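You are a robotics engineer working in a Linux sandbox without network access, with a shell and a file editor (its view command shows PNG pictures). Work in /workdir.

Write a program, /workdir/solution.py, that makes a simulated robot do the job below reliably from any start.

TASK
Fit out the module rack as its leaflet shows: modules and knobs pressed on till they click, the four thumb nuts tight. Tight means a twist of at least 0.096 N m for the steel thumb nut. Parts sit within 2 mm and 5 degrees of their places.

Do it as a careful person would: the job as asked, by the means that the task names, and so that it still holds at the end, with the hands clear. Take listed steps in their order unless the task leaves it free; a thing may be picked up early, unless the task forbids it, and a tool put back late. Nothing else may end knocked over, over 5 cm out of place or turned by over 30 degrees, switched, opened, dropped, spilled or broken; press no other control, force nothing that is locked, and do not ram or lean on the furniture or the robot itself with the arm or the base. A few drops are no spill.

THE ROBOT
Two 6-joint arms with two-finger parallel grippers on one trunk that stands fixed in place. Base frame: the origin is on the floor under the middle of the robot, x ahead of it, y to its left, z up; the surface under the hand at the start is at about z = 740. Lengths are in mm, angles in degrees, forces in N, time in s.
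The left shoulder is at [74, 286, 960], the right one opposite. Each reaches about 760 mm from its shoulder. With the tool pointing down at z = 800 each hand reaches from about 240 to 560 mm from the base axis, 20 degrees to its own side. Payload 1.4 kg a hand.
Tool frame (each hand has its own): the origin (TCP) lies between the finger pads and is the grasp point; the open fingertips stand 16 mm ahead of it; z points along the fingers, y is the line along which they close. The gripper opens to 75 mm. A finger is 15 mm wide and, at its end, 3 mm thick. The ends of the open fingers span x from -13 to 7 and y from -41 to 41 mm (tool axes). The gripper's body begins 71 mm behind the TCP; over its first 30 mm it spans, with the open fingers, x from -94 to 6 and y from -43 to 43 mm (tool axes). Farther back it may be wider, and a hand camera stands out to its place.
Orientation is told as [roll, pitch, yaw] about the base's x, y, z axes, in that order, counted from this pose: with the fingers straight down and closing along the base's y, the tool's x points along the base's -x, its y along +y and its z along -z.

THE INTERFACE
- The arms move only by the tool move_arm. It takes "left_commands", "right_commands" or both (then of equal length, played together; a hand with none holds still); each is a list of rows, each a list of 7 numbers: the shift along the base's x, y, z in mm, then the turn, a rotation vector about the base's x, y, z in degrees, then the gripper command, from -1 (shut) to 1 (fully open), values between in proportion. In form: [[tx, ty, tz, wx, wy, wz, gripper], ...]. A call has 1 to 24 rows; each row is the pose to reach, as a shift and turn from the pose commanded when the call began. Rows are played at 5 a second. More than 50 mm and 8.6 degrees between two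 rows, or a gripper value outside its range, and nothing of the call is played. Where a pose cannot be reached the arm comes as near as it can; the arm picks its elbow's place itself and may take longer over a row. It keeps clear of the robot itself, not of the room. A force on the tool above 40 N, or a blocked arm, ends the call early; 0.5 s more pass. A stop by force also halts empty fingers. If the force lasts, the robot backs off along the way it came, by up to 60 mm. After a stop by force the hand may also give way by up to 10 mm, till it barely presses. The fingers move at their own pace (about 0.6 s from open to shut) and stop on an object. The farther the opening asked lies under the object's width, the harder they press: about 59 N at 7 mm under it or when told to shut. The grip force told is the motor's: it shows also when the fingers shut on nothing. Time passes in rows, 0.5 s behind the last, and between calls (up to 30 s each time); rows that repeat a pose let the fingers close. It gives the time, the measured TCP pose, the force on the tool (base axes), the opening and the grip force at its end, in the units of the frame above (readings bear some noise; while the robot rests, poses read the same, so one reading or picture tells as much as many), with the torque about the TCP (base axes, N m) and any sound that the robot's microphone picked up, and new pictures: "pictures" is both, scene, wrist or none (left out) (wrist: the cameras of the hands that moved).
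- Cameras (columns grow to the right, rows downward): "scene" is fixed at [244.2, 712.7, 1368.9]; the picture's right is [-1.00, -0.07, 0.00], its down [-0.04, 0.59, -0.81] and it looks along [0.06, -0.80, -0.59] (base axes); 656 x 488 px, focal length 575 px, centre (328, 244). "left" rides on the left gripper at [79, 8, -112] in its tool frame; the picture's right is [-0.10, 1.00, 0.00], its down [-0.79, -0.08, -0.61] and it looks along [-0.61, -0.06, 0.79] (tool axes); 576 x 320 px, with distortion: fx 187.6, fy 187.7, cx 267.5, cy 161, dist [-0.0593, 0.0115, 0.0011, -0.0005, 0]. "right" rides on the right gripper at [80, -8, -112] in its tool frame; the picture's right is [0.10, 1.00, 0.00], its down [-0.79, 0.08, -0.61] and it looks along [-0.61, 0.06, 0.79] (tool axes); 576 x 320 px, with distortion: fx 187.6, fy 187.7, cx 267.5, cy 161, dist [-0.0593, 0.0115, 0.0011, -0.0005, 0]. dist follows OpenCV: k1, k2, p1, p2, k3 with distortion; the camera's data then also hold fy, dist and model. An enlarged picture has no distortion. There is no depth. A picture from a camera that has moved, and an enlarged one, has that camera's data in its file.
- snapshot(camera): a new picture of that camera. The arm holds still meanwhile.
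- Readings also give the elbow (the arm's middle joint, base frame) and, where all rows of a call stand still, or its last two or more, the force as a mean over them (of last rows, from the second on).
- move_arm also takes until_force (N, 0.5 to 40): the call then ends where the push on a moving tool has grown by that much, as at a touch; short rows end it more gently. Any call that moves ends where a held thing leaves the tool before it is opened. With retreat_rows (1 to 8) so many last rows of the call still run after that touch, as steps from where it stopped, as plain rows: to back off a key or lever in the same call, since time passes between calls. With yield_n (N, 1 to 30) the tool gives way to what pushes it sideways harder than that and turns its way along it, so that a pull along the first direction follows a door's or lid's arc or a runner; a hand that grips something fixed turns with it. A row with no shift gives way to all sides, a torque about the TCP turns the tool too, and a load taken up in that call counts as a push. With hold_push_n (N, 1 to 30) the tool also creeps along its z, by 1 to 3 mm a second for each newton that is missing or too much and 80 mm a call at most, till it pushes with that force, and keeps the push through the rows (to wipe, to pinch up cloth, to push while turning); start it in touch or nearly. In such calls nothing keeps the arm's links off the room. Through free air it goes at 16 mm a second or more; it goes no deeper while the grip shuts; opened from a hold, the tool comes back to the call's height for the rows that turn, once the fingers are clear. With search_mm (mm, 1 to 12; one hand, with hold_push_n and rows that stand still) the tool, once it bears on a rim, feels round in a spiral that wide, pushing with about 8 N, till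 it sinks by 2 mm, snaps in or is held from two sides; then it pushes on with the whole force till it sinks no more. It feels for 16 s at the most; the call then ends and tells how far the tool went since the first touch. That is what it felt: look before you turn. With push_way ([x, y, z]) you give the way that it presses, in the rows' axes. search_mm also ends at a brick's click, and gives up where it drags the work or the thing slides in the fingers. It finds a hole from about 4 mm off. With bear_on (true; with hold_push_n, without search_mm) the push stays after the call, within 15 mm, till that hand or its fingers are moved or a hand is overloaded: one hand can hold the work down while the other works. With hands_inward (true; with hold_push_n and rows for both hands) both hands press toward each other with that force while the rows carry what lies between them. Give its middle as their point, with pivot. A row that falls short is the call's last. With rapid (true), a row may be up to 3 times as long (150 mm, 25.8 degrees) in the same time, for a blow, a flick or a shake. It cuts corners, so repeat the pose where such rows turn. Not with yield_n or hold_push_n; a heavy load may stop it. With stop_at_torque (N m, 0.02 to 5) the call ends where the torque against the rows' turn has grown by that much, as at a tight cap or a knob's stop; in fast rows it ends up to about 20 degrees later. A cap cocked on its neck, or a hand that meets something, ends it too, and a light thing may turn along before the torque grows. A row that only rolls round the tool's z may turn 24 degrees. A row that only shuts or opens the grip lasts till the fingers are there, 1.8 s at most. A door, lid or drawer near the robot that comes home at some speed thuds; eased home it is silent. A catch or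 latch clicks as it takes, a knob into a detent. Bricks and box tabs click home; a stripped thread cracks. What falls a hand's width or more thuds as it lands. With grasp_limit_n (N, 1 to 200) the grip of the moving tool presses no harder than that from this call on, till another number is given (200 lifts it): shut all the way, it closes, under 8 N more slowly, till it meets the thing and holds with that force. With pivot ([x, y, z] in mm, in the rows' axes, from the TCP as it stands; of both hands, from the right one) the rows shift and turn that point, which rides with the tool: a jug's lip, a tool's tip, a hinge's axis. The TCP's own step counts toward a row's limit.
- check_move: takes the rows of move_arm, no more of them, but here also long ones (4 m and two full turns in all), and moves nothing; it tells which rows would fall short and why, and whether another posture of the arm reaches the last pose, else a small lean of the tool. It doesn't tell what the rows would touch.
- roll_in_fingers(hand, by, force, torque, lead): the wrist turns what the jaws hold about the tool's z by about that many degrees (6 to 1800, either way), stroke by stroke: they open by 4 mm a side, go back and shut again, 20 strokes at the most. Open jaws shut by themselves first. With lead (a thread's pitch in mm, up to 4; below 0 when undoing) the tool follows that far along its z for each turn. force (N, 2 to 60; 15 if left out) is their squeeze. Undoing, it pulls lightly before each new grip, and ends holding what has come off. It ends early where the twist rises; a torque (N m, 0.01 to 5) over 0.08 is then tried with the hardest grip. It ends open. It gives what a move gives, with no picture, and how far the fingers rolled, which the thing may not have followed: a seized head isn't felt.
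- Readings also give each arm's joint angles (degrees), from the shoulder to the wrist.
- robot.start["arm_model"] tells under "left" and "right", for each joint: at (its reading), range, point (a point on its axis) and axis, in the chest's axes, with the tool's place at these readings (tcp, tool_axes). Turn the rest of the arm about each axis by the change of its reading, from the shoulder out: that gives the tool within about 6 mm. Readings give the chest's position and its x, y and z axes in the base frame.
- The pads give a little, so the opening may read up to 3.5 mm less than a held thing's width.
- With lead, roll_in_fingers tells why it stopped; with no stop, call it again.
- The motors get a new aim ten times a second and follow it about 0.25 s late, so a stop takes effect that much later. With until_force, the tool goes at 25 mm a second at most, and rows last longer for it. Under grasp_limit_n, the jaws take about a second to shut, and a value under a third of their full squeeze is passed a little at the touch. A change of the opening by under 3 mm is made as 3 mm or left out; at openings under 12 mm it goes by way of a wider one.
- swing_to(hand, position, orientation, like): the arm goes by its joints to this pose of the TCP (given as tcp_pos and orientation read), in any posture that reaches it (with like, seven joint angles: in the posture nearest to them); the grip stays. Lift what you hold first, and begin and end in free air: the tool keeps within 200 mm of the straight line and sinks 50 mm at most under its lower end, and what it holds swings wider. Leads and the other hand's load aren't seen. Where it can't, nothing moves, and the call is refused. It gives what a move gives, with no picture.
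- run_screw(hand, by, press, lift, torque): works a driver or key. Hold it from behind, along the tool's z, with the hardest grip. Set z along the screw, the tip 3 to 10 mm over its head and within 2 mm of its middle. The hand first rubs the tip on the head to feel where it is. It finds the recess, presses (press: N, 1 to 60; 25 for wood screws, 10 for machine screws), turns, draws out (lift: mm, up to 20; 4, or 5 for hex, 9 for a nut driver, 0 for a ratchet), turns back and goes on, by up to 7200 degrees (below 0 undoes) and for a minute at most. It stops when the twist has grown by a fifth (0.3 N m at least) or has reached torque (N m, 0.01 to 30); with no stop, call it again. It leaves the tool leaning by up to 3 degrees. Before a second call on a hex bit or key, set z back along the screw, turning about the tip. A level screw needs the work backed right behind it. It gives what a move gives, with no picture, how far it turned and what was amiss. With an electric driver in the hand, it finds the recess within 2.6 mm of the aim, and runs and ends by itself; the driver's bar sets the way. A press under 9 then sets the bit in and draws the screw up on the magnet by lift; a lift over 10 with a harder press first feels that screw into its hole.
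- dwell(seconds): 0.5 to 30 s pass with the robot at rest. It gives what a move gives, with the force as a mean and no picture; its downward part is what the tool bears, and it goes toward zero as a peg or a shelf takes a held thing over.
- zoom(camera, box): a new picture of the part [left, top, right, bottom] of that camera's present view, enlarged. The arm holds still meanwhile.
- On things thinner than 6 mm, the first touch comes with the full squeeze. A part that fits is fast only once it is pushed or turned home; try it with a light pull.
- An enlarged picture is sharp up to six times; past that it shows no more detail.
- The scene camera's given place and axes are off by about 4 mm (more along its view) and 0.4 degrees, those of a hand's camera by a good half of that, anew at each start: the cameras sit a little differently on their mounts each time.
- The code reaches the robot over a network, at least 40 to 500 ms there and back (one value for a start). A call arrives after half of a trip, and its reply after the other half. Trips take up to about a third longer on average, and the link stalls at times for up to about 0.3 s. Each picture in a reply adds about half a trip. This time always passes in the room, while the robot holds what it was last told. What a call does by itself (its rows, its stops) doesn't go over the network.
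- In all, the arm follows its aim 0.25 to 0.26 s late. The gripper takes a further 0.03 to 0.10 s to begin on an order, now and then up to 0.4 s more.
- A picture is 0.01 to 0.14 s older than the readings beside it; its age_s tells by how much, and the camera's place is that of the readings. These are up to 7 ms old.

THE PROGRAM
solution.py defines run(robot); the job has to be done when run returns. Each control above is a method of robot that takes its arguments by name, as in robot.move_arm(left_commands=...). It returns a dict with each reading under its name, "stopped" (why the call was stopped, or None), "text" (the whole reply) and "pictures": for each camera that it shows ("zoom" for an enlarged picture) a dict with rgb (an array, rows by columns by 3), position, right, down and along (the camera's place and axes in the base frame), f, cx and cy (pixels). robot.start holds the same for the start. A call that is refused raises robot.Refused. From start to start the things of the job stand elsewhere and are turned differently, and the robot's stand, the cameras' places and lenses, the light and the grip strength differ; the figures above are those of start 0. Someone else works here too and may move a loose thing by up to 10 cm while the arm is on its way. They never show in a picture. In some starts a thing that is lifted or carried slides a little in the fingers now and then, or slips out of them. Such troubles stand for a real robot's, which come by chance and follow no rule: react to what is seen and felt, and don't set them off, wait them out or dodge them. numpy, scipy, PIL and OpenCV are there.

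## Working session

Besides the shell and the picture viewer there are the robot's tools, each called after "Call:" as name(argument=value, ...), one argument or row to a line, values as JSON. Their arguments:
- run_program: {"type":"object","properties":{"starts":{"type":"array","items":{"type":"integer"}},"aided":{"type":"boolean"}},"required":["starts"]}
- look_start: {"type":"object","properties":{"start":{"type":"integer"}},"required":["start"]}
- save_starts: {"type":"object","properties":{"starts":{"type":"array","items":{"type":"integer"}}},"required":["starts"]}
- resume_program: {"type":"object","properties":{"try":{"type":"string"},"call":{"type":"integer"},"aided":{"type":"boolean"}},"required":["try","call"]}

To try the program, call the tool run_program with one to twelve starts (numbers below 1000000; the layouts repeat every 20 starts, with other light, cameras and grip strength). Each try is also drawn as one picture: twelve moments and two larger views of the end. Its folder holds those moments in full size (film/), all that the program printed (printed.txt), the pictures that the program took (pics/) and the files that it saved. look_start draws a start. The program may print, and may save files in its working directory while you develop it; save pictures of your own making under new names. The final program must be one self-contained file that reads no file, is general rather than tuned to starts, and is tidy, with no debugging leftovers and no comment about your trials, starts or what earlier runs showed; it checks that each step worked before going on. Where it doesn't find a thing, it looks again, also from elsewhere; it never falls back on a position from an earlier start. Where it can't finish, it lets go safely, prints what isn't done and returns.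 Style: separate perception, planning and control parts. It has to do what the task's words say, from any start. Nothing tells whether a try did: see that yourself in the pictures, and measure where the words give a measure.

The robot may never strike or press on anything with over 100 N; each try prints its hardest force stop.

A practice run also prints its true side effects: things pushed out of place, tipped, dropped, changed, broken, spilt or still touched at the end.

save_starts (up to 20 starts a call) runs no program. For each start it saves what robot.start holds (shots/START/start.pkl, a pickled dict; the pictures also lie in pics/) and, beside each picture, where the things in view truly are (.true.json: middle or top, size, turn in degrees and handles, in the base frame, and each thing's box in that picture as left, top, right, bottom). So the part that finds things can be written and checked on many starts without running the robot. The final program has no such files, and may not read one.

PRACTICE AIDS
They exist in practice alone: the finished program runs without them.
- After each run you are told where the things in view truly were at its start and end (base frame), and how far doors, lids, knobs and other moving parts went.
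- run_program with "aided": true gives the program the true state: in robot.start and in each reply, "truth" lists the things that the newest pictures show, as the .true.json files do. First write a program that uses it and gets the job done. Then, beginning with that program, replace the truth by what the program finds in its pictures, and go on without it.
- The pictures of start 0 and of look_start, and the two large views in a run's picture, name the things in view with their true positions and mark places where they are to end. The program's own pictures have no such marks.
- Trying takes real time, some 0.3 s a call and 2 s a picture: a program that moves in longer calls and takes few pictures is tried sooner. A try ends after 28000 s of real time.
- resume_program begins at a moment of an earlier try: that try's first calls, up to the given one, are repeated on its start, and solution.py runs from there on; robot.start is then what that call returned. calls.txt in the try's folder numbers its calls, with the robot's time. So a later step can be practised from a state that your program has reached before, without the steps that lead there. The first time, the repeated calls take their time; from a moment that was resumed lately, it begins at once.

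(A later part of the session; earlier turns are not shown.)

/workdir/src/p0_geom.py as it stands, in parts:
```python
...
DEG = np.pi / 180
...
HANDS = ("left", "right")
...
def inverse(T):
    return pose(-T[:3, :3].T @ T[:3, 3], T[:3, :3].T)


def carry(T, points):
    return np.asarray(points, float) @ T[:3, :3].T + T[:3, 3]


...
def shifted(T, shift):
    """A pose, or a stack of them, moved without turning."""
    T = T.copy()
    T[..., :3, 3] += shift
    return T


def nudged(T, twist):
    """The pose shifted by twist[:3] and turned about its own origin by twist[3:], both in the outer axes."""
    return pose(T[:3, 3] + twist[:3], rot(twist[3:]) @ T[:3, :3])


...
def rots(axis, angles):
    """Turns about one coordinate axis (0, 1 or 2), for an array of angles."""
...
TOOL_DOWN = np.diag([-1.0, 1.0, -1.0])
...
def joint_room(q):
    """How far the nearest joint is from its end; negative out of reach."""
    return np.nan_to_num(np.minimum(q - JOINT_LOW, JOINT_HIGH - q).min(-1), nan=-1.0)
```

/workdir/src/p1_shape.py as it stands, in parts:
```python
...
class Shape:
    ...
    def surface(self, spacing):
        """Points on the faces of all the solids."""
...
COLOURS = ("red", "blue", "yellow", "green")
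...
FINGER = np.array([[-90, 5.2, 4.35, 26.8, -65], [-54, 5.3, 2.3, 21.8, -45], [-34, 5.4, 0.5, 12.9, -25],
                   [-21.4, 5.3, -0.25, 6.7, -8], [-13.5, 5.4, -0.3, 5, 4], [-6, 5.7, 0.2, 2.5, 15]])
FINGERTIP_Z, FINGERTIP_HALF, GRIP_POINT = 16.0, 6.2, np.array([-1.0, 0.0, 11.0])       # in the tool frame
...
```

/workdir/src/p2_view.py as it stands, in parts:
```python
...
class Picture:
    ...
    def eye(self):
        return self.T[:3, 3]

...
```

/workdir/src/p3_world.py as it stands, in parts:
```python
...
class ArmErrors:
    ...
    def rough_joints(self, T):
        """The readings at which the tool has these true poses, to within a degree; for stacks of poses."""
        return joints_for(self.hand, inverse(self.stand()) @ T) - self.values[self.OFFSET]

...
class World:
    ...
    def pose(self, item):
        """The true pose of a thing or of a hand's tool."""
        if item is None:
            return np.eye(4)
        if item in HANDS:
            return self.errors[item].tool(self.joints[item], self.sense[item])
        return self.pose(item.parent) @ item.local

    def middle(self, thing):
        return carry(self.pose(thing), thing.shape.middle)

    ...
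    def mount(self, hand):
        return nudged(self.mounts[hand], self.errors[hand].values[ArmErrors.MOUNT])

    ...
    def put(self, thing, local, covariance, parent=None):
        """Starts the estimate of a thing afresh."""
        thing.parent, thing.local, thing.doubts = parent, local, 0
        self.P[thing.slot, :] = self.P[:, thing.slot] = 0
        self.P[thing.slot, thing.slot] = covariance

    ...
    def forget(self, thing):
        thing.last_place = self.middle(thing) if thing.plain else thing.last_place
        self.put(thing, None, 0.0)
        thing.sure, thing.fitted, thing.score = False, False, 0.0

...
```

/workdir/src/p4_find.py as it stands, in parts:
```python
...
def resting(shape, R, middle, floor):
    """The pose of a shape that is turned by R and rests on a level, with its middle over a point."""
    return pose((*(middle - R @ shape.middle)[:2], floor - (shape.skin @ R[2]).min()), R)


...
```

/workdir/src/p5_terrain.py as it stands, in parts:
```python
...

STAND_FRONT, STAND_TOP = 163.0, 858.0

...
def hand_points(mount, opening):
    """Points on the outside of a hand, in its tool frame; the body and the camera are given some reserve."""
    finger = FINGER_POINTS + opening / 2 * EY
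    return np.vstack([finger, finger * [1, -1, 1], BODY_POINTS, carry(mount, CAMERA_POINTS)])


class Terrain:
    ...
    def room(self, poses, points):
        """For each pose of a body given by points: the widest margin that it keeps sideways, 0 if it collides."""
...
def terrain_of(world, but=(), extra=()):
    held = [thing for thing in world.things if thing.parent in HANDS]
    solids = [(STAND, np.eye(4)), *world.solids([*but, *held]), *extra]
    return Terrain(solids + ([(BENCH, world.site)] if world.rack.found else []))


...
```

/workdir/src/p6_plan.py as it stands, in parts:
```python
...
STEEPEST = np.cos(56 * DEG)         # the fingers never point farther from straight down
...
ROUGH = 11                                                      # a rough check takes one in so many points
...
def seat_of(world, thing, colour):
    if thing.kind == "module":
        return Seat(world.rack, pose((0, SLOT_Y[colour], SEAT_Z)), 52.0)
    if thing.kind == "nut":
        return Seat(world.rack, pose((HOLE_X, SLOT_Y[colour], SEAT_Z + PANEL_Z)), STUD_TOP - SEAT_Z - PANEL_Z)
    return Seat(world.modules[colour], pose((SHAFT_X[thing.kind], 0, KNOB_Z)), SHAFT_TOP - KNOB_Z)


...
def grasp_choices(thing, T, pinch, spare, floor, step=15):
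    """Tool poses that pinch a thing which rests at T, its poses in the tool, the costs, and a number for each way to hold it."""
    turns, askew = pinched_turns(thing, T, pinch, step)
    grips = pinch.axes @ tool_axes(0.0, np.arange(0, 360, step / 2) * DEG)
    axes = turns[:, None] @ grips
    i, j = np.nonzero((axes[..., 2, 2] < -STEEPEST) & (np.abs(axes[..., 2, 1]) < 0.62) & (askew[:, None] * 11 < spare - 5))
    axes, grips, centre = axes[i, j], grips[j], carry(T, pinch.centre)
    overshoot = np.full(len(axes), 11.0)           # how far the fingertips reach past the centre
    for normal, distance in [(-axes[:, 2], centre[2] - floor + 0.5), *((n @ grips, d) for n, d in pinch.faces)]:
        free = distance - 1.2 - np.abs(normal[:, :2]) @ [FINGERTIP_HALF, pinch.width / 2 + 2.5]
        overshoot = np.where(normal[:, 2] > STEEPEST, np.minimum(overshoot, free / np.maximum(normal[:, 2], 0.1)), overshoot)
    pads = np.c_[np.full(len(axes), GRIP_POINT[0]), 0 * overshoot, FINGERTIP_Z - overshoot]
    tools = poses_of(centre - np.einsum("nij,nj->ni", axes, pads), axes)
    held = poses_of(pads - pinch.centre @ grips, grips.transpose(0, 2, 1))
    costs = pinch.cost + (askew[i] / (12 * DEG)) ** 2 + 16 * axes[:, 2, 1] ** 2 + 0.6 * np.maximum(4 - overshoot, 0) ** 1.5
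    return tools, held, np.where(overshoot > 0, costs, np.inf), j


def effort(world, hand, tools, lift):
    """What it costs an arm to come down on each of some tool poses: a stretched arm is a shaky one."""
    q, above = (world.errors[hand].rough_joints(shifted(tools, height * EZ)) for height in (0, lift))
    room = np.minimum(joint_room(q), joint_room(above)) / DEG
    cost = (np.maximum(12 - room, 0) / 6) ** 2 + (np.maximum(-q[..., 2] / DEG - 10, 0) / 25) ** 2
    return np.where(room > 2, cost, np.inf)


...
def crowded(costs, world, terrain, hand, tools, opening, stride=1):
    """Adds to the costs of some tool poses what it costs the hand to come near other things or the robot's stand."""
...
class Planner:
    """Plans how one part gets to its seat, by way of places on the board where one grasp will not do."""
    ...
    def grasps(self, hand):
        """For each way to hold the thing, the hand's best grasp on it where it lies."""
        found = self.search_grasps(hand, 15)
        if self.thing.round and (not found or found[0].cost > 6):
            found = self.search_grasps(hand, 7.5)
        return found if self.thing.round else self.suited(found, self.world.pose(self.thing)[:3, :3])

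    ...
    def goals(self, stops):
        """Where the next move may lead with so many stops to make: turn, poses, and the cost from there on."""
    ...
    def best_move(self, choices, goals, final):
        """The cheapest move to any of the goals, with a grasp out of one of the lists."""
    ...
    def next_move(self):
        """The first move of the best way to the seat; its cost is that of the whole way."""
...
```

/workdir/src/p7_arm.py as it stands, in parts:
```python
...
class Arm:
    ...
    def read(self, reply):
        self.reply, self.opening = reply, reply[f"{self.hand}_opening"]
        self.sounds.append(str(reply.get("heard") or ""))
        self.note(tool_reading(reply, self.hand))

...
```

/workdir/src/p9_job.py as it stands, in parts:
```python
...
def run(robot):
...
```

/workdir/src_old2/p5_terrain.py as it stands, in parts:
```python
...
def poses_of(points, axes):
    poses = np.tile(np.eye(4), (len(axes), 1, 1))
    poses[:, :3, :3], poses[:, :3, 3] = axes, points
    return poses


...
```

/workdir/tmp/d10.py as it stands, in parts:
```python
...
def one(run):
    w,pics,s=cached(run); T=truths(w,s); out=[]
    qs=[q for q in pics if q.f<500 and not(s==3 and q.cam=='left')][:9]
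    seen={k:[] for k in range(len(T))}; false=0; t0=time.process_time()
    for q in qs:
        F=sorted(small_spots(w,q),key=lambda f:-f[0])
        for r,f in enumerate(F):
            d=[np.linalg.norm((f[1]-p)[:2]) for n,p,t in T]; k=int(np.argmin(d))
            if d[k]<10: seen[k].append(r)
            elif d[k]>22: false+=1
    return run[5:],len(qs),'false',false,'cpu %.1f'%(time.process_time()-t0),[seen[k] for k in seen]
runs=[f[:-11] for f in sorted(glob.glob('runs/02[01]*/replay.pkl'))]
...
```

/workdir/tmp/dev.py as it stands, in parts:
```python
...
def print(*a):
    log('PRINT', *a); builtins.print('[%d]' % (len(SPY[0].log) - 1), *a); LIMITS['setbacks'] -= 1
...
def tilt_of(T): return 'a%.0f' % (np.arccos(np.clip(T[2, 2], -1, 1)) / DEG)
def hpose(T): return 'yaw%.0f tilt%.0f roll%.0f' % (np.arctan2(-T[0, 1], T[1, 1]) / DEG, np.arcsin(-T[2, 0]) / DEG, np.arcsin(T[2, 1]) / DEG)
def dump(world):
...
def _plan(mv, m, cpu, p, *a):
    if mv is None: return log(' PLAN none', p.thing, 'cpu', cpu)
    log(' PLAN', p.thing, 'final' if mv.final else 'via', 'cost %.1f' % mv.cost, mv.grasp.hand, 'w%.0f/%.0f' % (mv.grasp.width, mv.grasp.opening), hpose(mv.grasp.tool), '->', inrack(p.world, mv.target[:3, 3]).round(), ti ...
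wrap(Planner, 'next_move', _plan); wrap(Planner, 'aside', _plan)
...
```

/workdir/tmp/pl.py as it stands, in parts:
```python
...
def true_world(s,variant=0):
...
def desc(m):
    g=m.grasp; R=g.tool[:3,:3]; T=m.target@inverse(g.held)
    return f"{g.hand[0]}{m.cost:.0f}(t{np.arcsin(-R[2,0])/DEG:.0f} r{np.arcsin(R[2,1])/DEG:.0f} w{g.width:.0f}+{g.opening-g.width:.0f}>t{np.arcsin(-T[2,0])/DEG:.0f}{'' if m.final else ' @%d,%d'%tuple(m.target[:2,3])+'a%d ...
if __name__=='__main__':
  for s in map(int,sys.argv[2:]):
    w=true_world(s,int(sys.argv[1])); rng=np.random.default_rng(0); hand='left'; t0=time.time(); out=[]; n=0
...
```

View /workdir/tmp/a.png

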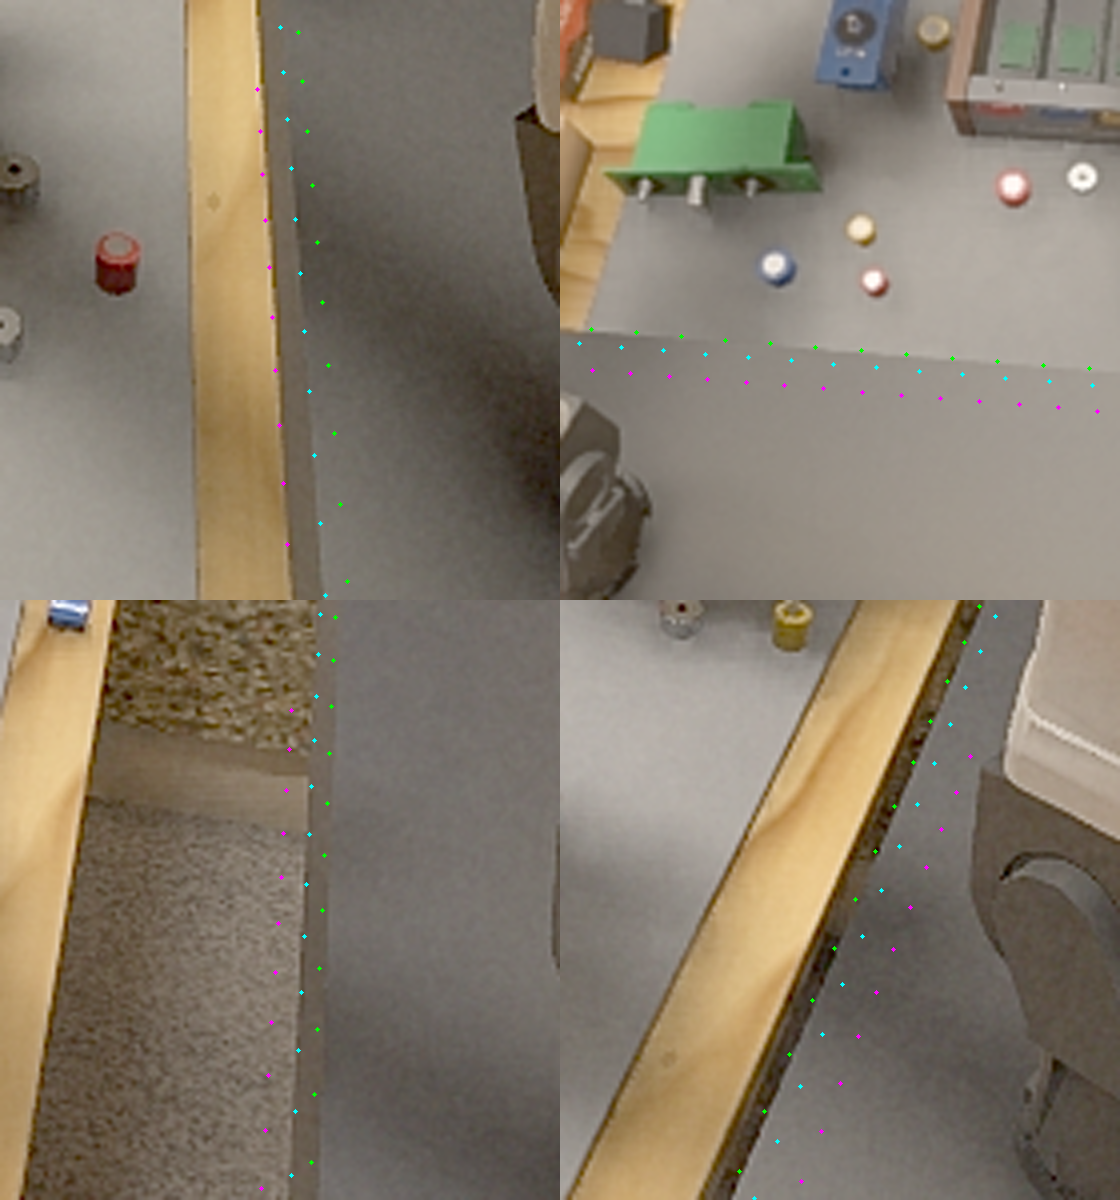

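```bash
cd /workdir; cat > tmp/sn.py <<'E'
exec(open('/workdir/tmp/pl.py').read().split("if __name__=='__main__':\n  for s")[0])

def finger_spans(points, margin):
    """Of points in the frames of tools (rows): where each finger first meets them, if it is larger by a margin."""
    x, y, z = np.moveaxis(points, -1, 0)
    covered = (z < FINGERTIP_Z + 1.5 * margin) & (x < FINGER[-1, 1] + margin) & (x > np.interp(z, FINGER[:, 4], FINGER[:, 0]) - margin)
    return np.where(covered, y, 99.0), np.where(covered, y, -99.0)

def rate_snatches(world, terrain, thing, hand, tools, skin):
    costs = effort(world, hand, tools, 26)
    for axes in thing.misses:
        costs += 5 * np.exp(2 * ((tools[:, :3, :3] * axes).sum((1, 2)) - 3))
    tools, costs = tools[np.isfinite(costs)], costs[np.isfinite(costs)]
    points = (skin - tools[:, None, :3, 3]) @ tools[:, :3, :3]
    (low, high), sure, outer = (finger_spans(points, margin) for margin in (0.0, -2.5, 2.0))
    weights = np.exp(np.array([low.min(1, keepdims=True) - low, high - high.max(1, keepdims=True)]) / 0.7)
    contacts = (weights[..., None] * points).sum(2) / weights.sum(2)[..., None]
    width, centre = high.max(1) - low.min(1), contacts.mean(0)
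    loss = width - sure[1].max(1) + sure[0].min(1)
    skew_ = np.linalg.norm((contacts[1] - contacts[0])[:, ::2], axis=1) / np.maximum(width, 1)
    lever_ = np.linalg.norm(((world.middle(thing) - tools[:, :3, 3] - np.einsum('nij,nj->ni', tools[:, :3, :3], centre)))[:, :2], axis=1)
    opening = np.ceil(np.maximum(outer[1].max(1) - centre[:, 1], centre[:, 1] - outer[0].min(1)) * 2 / 4) * 4 + 8
    costs = costs + loss ** 2 / 2 + (skew_ / 0.3) ** 2 + (lever_ / 15) ** 2
    costs[(width < 6) | (opening > 75) | (costs > 40)] = np.inf
    tools = shifted(tools, centre[:, 1:2] * tools[:, :3, 1])
    for o in np.unique(opening[np.isfinite(costs)]):
        same = opening == o
        for stride in (ROUGH, 1):
            c = crowded(costs[same], world, terrain, hand, tools[same], o, stride)
            costs[same] = c if stride == 1 else np.where(np.isfinite(c), costs[same], np.inf)
    return [(costs[k], tools[k], width[k], opening[k], loss[k], skew_[k], lever_[k]) for k in np.argsort(costs)[:20] if np.isfinite(costs[k])]

def snatch(world, thing, hand, rng):
    terrain, T = terrain_of(world), world.pose(thing)
    skin = carry(T, thing.shape.surface(2.0 if thing.round else 4.0)); found = []
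    for round_ in range(12):
        n = 2500 if thing.round else 1000
        if len(found) < 20 or round_ < 4:
            heading = rng.uniform(0, 2 * np.pi, n)
            axes = rots(2, heading) @ rots(1, np.arccos(rng.uniform(STEEPEST, 1, n))) @ rots(2, rng.uniform(0, 2 * np.pi, n)) @ TOOL_DOWN
            anchors = carry(T, thing.shape.middle + rng.uniform(-1, 1, (n, 3)) * np.minimum((thing.shape.high - thing.shape.low) * 0.35, 30))
            tools = poses_of(anchors - axes @ GRIP_POINT, axes)
        else: tools = np.zeros((0, 4, 4))
        if found:
            tools = np.vstack([tools, [nudged(found[k % len(found)][1], rng.normal(0, 1, 6) * np.repeat([1.5, 4 * DEG], 3)) for k in range(400)]])
        found = sorted(found + rate_snatches(world, terrain, thing, hand, tools, skin), key=lambda f: f[0])[:20]
    return found
def hpose(T): return 'yaw%.0f tilt%.0f roll%.0f' % (np.arctan2(-T[0, 1], T[1, 1]) / DEG, np.arcsin(-T[2, 0]) / DEG, np.arcsin(T[2, 1]) / DEG)
def staged(s,kind,near):
    w=true_world(s); th=min((t for t in w.parts if t.found and t.kind==kind),key=lambda t:np.linalg.norm(w.middle(t)[:2]-near))
    if kind!='module':
        for c in COLOURS: w.put(w.modules[c],seat_of(w,w.modules[c],c).local,np.eye(6),w.rack)
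    return w,th
CASES=[(0,'small',(170,267)),(7,'large',(638,50)),(13,'nut',(627,-15)),(14,'nut',(643,-72)),(15,'nut',(592,-7)),(2,'nut',(577,18)),(18,'module',(613,-158)),(13,'module',(619,301)),(12,'module',(601,-302))]
if __name__=='__main__':
  for s,kind,near in CASES:
    w,th=staged(s,kind,near)
    if s==18: T=w.pose(th); w.put(th,pose(w.middle(th),rots(2,np.pi))@pose(-w.middle(th))@T,np.eye(6))
    for h in HANDS:
        t0=time.time(); f=snatch(w,th,h,np.random.default_rng(0))
        for c,T,wd,op,loss,sk,lv in f[:1]: print(s,th,h,'cost %.1f'%c,hpose(T),'w%.1f/%.0f loss %.1f skew %.2f lever %.0f'%(wd,op,loss,sk,lv),'room',terrain_of(w).room(T[None],hand_points(w.mount(h),op)),'effort',effort(w,h,T[None],26),'cpu %.1f'%(time.time()-t0))
        if not f: print(s,th,h,'none cpu %.1f'%(time.time()-t0))
E
sed -i 's/STAND_FRONT, STAND_TOP = 163.0, 858.0/STAND_FRONT, STAND_TOP = 160.0, 858.0/' src/p5_terrain.py; export OPENBLAS_NUM_THREADS=1; python3 tmp/sn.py
```

```text
0 green small knob left cost 1.5 yaw-2 tilt-25 roll-2 w15.9/28 loss 0.5 skew 0.08 lever 3 room [4.5] effort [0.] cpu 1.8
0 green small knob right cost 9.1 yaw-13 tilt-16 roll16 w17.0/28 loss 1.0 skew 0.22 lever 2 room [2.5] effort [2.24] cpu 0.6
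7 blue large knob left cost 4.3 yaw-35 tilt39 roll-15 w26.6/36 loss 1.6 skew 0.02 lever 1 room [4.5] effort [1.75] cpu 1.2
7 blue large knob right none cpu 0.2
13 thumb nut left none cpu 0.3
13 thumb nut right none cpu 0.3
14 thumb nut left none cpu 0.4
14 thumb nut right cost 1.2 yaw28 tilt51 roll0 w18.3/28 loss 0.0 skew 0.00 lever 0 room [4.5] effort [0.01] cpu 0.8
15 thumb nut left cost 3.2 yaw-87 tilt50 roll4 w18.6/28 loss 0.5 skew 0.01 lever 0 room [4.5] effort [1.85] cpu 0.8
15 thumb nut right cost 2.4 yaw85 tilt53 roll-3 w18.5/28 loss 0.6 skew 0.01 lever 1 room [4.5] effort [1.22] cpu 0.7
2 thumb nut left cost 5.2 yaw1 tilt25 roll-5 w18.3/28 loss 1.7 skew 0.02 lever 0 room [4.5] effort [2.59] cpu 0.8
2 thumb nut right cost 1.2 yaw39 tilt49 roll13 w20.3/32 loss 0.1 skew 0.02 lever 1 room [4.5] effort [0.] cpu 0.9
18 red module left cost 37.9 yaw-95 tilt21 roll44 w36.8/52 loss 7.8 skew 0.03 lever 19 room [2.5] effort [3.05] cpu 0.5
18 red module right cost 1.3 yaw89 tilt36 roll-17 w51.0/72 loss 1.1 skew 0.05 lever 7 room [7.] effort [0.13] cpu 1.8
13 green module left cost 3.7 yaw-49 tilt16 roll32 w39.2/60 loss 1.1 skew 0.11 lever 24 room [7.] effort [0.] cpu 2.1
13 green module right none cpu 0.0
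12 red module left none cpu 0.3
12 red module right cost 0.9 yaw-14 tilt50 roll-4 w47.2/72 loss 0.2 skew 0.02 lever 11 room [7.] effort [0.] cpu 1.9
```

```bash
cd /workdir; cat > tmp/sn2.py <<'E'
exec(open('/workdir/tmp/sn.py').read().split("if __name__=='__main__':\n  for s,kind")[0])
for label in ('modules in','empty rack'):
  w,th=staged(13,'nut',(627,-15))
  if label=='empty rack':
    for c in COLOURS: w.forget(w.modules[c])
  terrain=terrain_of(w,[th]); rng=np.random.default_rng(0); n=200000
  lean=np.arccos(rng.uniform(np.cos(75*DEG),1,n)); head=rng.uniform(-np.pi,np.pi,n)
  axes=rots(2,head)@rots(1,-lean)@rots(2,rng.uniform(0,2*np.pi,n))@TOOL_DOWN
  tools=poses_of(w.middle(th)+[0,0,4]-axes@GRIP_POINT,axes)
  for h in HANDS:
    q=w.errors[h].rough_joints(tools); ok=joint_room(q)>-3*DEG; T=tools[ok]; q=q[ok]
    for op in (0,28):
      hp=hand_points(w.mount(h),op); r=terrain.room(T,hp[::7]); T2=T[r>0]; r2=terrain.room(T2,hp); T2=T2[r2>0]; q2=w.errors[h].rough_joints(T2)
      print(label,h,'open',op,'reach',ok.sum(),'free',len(T2),'with effort',np.isfinite(effort(w,h,T2,26)).sum())
      for k in np.argsort(-joint_room(q2))[:3]: print('     ',hpose(T2[k]),'lean %.0f'%(np.arccos(-T2[k][2,2])/DEG),'room',r2[r2>0][k],q2[k]/DEG)
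E
python3 tmp/sn2.py
```

```text
modules in left open 0 reach 27322 free 0 with effort 0
modules in left open 28 reach 27322 free 0 with effort 0
modules in right open 0 reach 30841 free 20 with effort 11
      yaw24 tilt28 roll36 lean 48 room 2.5 [ 17.08  79.56 -52.38  24.89  32.64  16.46]
      yaw21 tilt26 roll38 lean 49 room 2.5 [ 16.7   80.33 -53.34  25.15  33.59  19.51]
      yaw28 tilt30 roll34 lean 48 room 2.5 [ 17.1   81.04 -55.78  27.46  33.58  12.3 ]
modules in right open 28 reach 30841 free 2 with effort 1
      yaw26 tilt32 roll19 lean 39 room 2.5 [ 21.12  79.97 -59.18  34.64  18.54   7.25]
      yaw28 tilt32 roll22 lean 40 room 2.5 [ 20.08  84.08 -66.94  38.94  22.94   5.67]
empty rack left open 0 reach 27322 free 0 with effort 0
empty rack left open 28 reach 27322 free 0 with effort 0
empty rack right open 0 reach 30841 free 29 with effort 18
      yaw24 tilt31 roll27 lean 43 room 2.5 [ 19.21  77.54 -51.47  27.07  24.87  11.9 ]
      yaw24 tilt28 roll36 lean 48 room 2.5 [ 17.08  79.56 -52.38  24.89  32.64  16.46]
      yaw21 tilt26 roll38 lean 49 room 2.5 [ 16.7   80.33 -53.34  25.15  33.59  19.51]
empty rack right open 28 reach 30841 free 3 with effort 2
      yaw29 tilt33 roll23 lean 42 room 2.5 [ 19.86  79.59 -56.97  31.91  23.81   5.58]
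      yaw26 tilt32 roll19 lean 39 room 2.5 [ 21.12  79.97 -59.18  34.64  18.54   7.25]
      yaw28 tilt32 roll22 lean 40 room 2.5 [ 20.08  84.08 -66.94  38.94  22.94   5.67]
```

```bash
cd /workdir; grep PART runs/024_start119/trace.txt | tail -16 | cut -c1-80 | head -5; cat > tmp/q.py <<'E'
exec(open('/workdir/tmp/sn.py').read().split("if __name__=='__main__':\n  for s,kind")[0])
import re
def traced_world(run,upto):
    s=int(run.split('start')[1])%20; w=true_world(s); return w
w=true_world(19)
for t in w.modules.values(): print(t,carry(inverse(w.site),w.middle(t)),w.pose(t)[:3,2])
th=w.modules['red']; seat=seat_of(w,th,'red')
for yaw in (0,180):
  for roll in (88,-88):
    R=rots(2,yaw*DEG)@rots(0,roll*DEG)
    if R[1,2]>0: continue
    w.put(th,resting(th.shape,R,carry(w.site,[2,-262.5,0]),750),np.eye(6))
    P=Planner(w,th,seat,'right'); m=P.next_move(); print(yaw,roll,desc(m))
    for g in P.grasps('right')[:60]: print('   ',hpose(g.tool),'%.1f w%.0f'%(g.cost,g.width),end=';')
    m=P.best_move([P.grasps(h) for h in HANDS],P.goals(1),False); print('\n one stop',m and desc(m))
E
python3 tmp/q.py
```

```text
[73] PART red_module [  74.  -284.7   19.8] a88 0.87  
[73] PART blue_module [ 10.  170.   36.5] a0 0.85  
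[73] PART yellow_module [  10.  -169.9   36.5] a0 0.82  
[73] PART green_module [  9.7 244.9  36.4] a0 0.83  
[73] PART thumb_nut [-104.1  195.1    6.5] a0 0.82  
red module [  74. -284.   20.] [-0.05  1.    0.03]
blue module [ 10. 170.  36.] [0. 0. 1.]
yellow module [  10. -170.   36.] [0. 0. 1.]
green module [ 10. 245.  36.] [0. 0. 1.]
0 88 r16(t35 r0 w8+13>t-52 @269,-119a0)
    yaw-90 tilt2 roll-0 2.0 w8;    yaw-0 tilt7 roll-2 3.0 w53;    yaw-0 tilt15 roll-2 3.1 w53;    yaw-0 tilt15 roll-2 3.1 w53;    yaw-0 tilt22 roll-2 3.2 w53;    yaw-0 tilt22 roll-2 3.2 w53;    yaw-0 tilt-0 roll-2 3.3 w53;    yaw-0 tilt30 roll-2 3.4 w53;    yaw-90 tilt2 roll-0 3.5 w8;    yaw-0 tilt37 roll-2 3.7 w53;    yaw-0 tilt45 roll-2 4.1 w53;    yaw-0 tilt7 roll-2 4.1 w53;    yaw-0 tilt15 roll-2 4.2 w53;    yaw-0 tilt22 roll-2 4.3 w53;    yaw-0 tilt-0 roll-2 4.5 w53;    yaw-0 tilt7 roll-2 4.5 w53;    yaw-0 tilt30 roll-2 4.5 w53;    yaw-0 tilt15 roll-2 4.6 w53;    yaw-0 tilt15 roll-2 4.6 w53;    yaw-0 tilt-7 roll-2 4.7 w53;    yaw-0 tilt22 roll-2 4.7 w53;    yaw-0 tilt22 roll-2 4.7 w53;    yaw-0 tilt-0 roll-2 4.8 w53;    yaw-0 tilt37 roll-2 4.9 w53;    yaw-0 tilt30 roll-2 4.9 w53;    yaw90 tilt35 roll0 5.1 w8;    yaw-0 tilt37 roll-2 5.2 w53;    yaw-0 tilt45 roll-2 5.3 w53;    yaw-0 tilt45 roll-2 5.6 w53;    yaw-0 tilt7 roll-2 5.6 w53;    yaw-0 tilt15 roll-2 5.7 w53;    yaw-0 tilt52 roll-2 5.8 w53;    yaw-0 tilt22 roll-2 5.8 w53;    yaw-0 tilt52 roll-2 5.8 w53;    yaw-0 tilt-0 roll-2 6.0 w53;    yaw-0 tilt30 roll-2 6.0 w53;    yaw-0 tilt-7 roll-2 6.1 w53;    yaw-0 tilt-7 roll-2 6.2 w53;    yaw-0 tilt37 roll-2 6.4 w53;    yaw-0 tilt52 roll-2 6.4 w53;    yaw90 tilt35 roll0 6.6 w8;    yaw-0 tilt45 roll-2 6.8 w53;    yaw-0 tilt52 roll-2 7.3 w53;    yaw-0 tilt-7 roll-2 7.6 w53;
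 one stop r16(t35 r0 w8+13>t-52 @269,-119a0)
180 -88 r20(t2 r-0 w8+13>t2 @463,-307a88)
    yaw-90 tilt2 roll-0 2.0 w8;    yaw-0 tilt7 roll-2 3.0 w53;    yaw-0 tilt15 roll-2 3.1 w53;    yaw-0 tilt15 roll-2 3.1 w53;    yaw-0 tilt-0 roll-2 3.1 w53;    yaw-0 tilt22 roll-2 3.2 w53;    yaw-0 tilt22 roll-2 3.2 w53;    yaw-0 tilt30 roll-2 3.4 w53;    yaw-90 tilt2 roll-0 3.5 w8;    yaw-0 tilt30 roll-2 3.7 w53;    yaw-0 tilt37 roll-2 3.7 w53;    yaw-0 tilt45 roll-2 4.1 w53;    yaw-0 tilt7 roll-2 4.1 w53;    yaw-0 tilt15 roll-2 4.2 w53;    yaw-0 tilt-0 roll-2 4.2 w53;    yaw-0 tilt22 roll-2 4.3 w53;    yaw-0 tilt-7 roll-2 4.3 w53;    yaw-0 tilt7 roll-2 4.5 w53;    yaw-0 tilt30 roll-2 4.5 w53;    yaw-0 tilt15 roll-2 4.6 w53;    yaw-0 tilt15 roll-2 4.6 w53;    yaw-0 tilt-0 roll-2 4.6 w53;    yaw-0 tilt52 roll-2 4.6 w53;    yaw-0 tilt22 roll-2 4.7 w53;    yaw-0 tilt22 roll-2 4.7 w53;    yaw-0 tilt37 roll-2 4.9 w53;    yaw-0 tilt-15 roll-2 4.9 w53;    yaw-0 tilt30 roll-2 4.9 w53;    yaw-0 tilt30 roll-2 4.9 w53;    yaw-0 tilt37 roll-2 5.2 w53;    yaw-0 tilt45 roll-2 5.3 w53;    yaw-0 tilt45 roll-2 5.6 w53;    yaw-0 tilt7 roll-2 5.6 w53;    yaw-0 tilt15 roll-2 5.7 w53;    yaw-0 tilt-0 roll-2 5.7 w53;    yaw-0 tilt52 roll-2 5.8 w53;    yaw-0 tilt22 roll-2 5.8 w53;    yaw-0 tilt-7 roll-2 5.8 w53;    yaw-0 tilt30 roll-2 6.0 w53;    yaw-0 tilt52 roll-2 6.1 w53;    yaw-0 tilt37 roll-2 6.4 w53;    yaw-0 tilt-15 roll-2 6.4 w53;    yaw-0 tilt45 roll-2 6.8 w53;    yaw-0 tilt52 roll-2 7.3 w53;
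 one stop None
```

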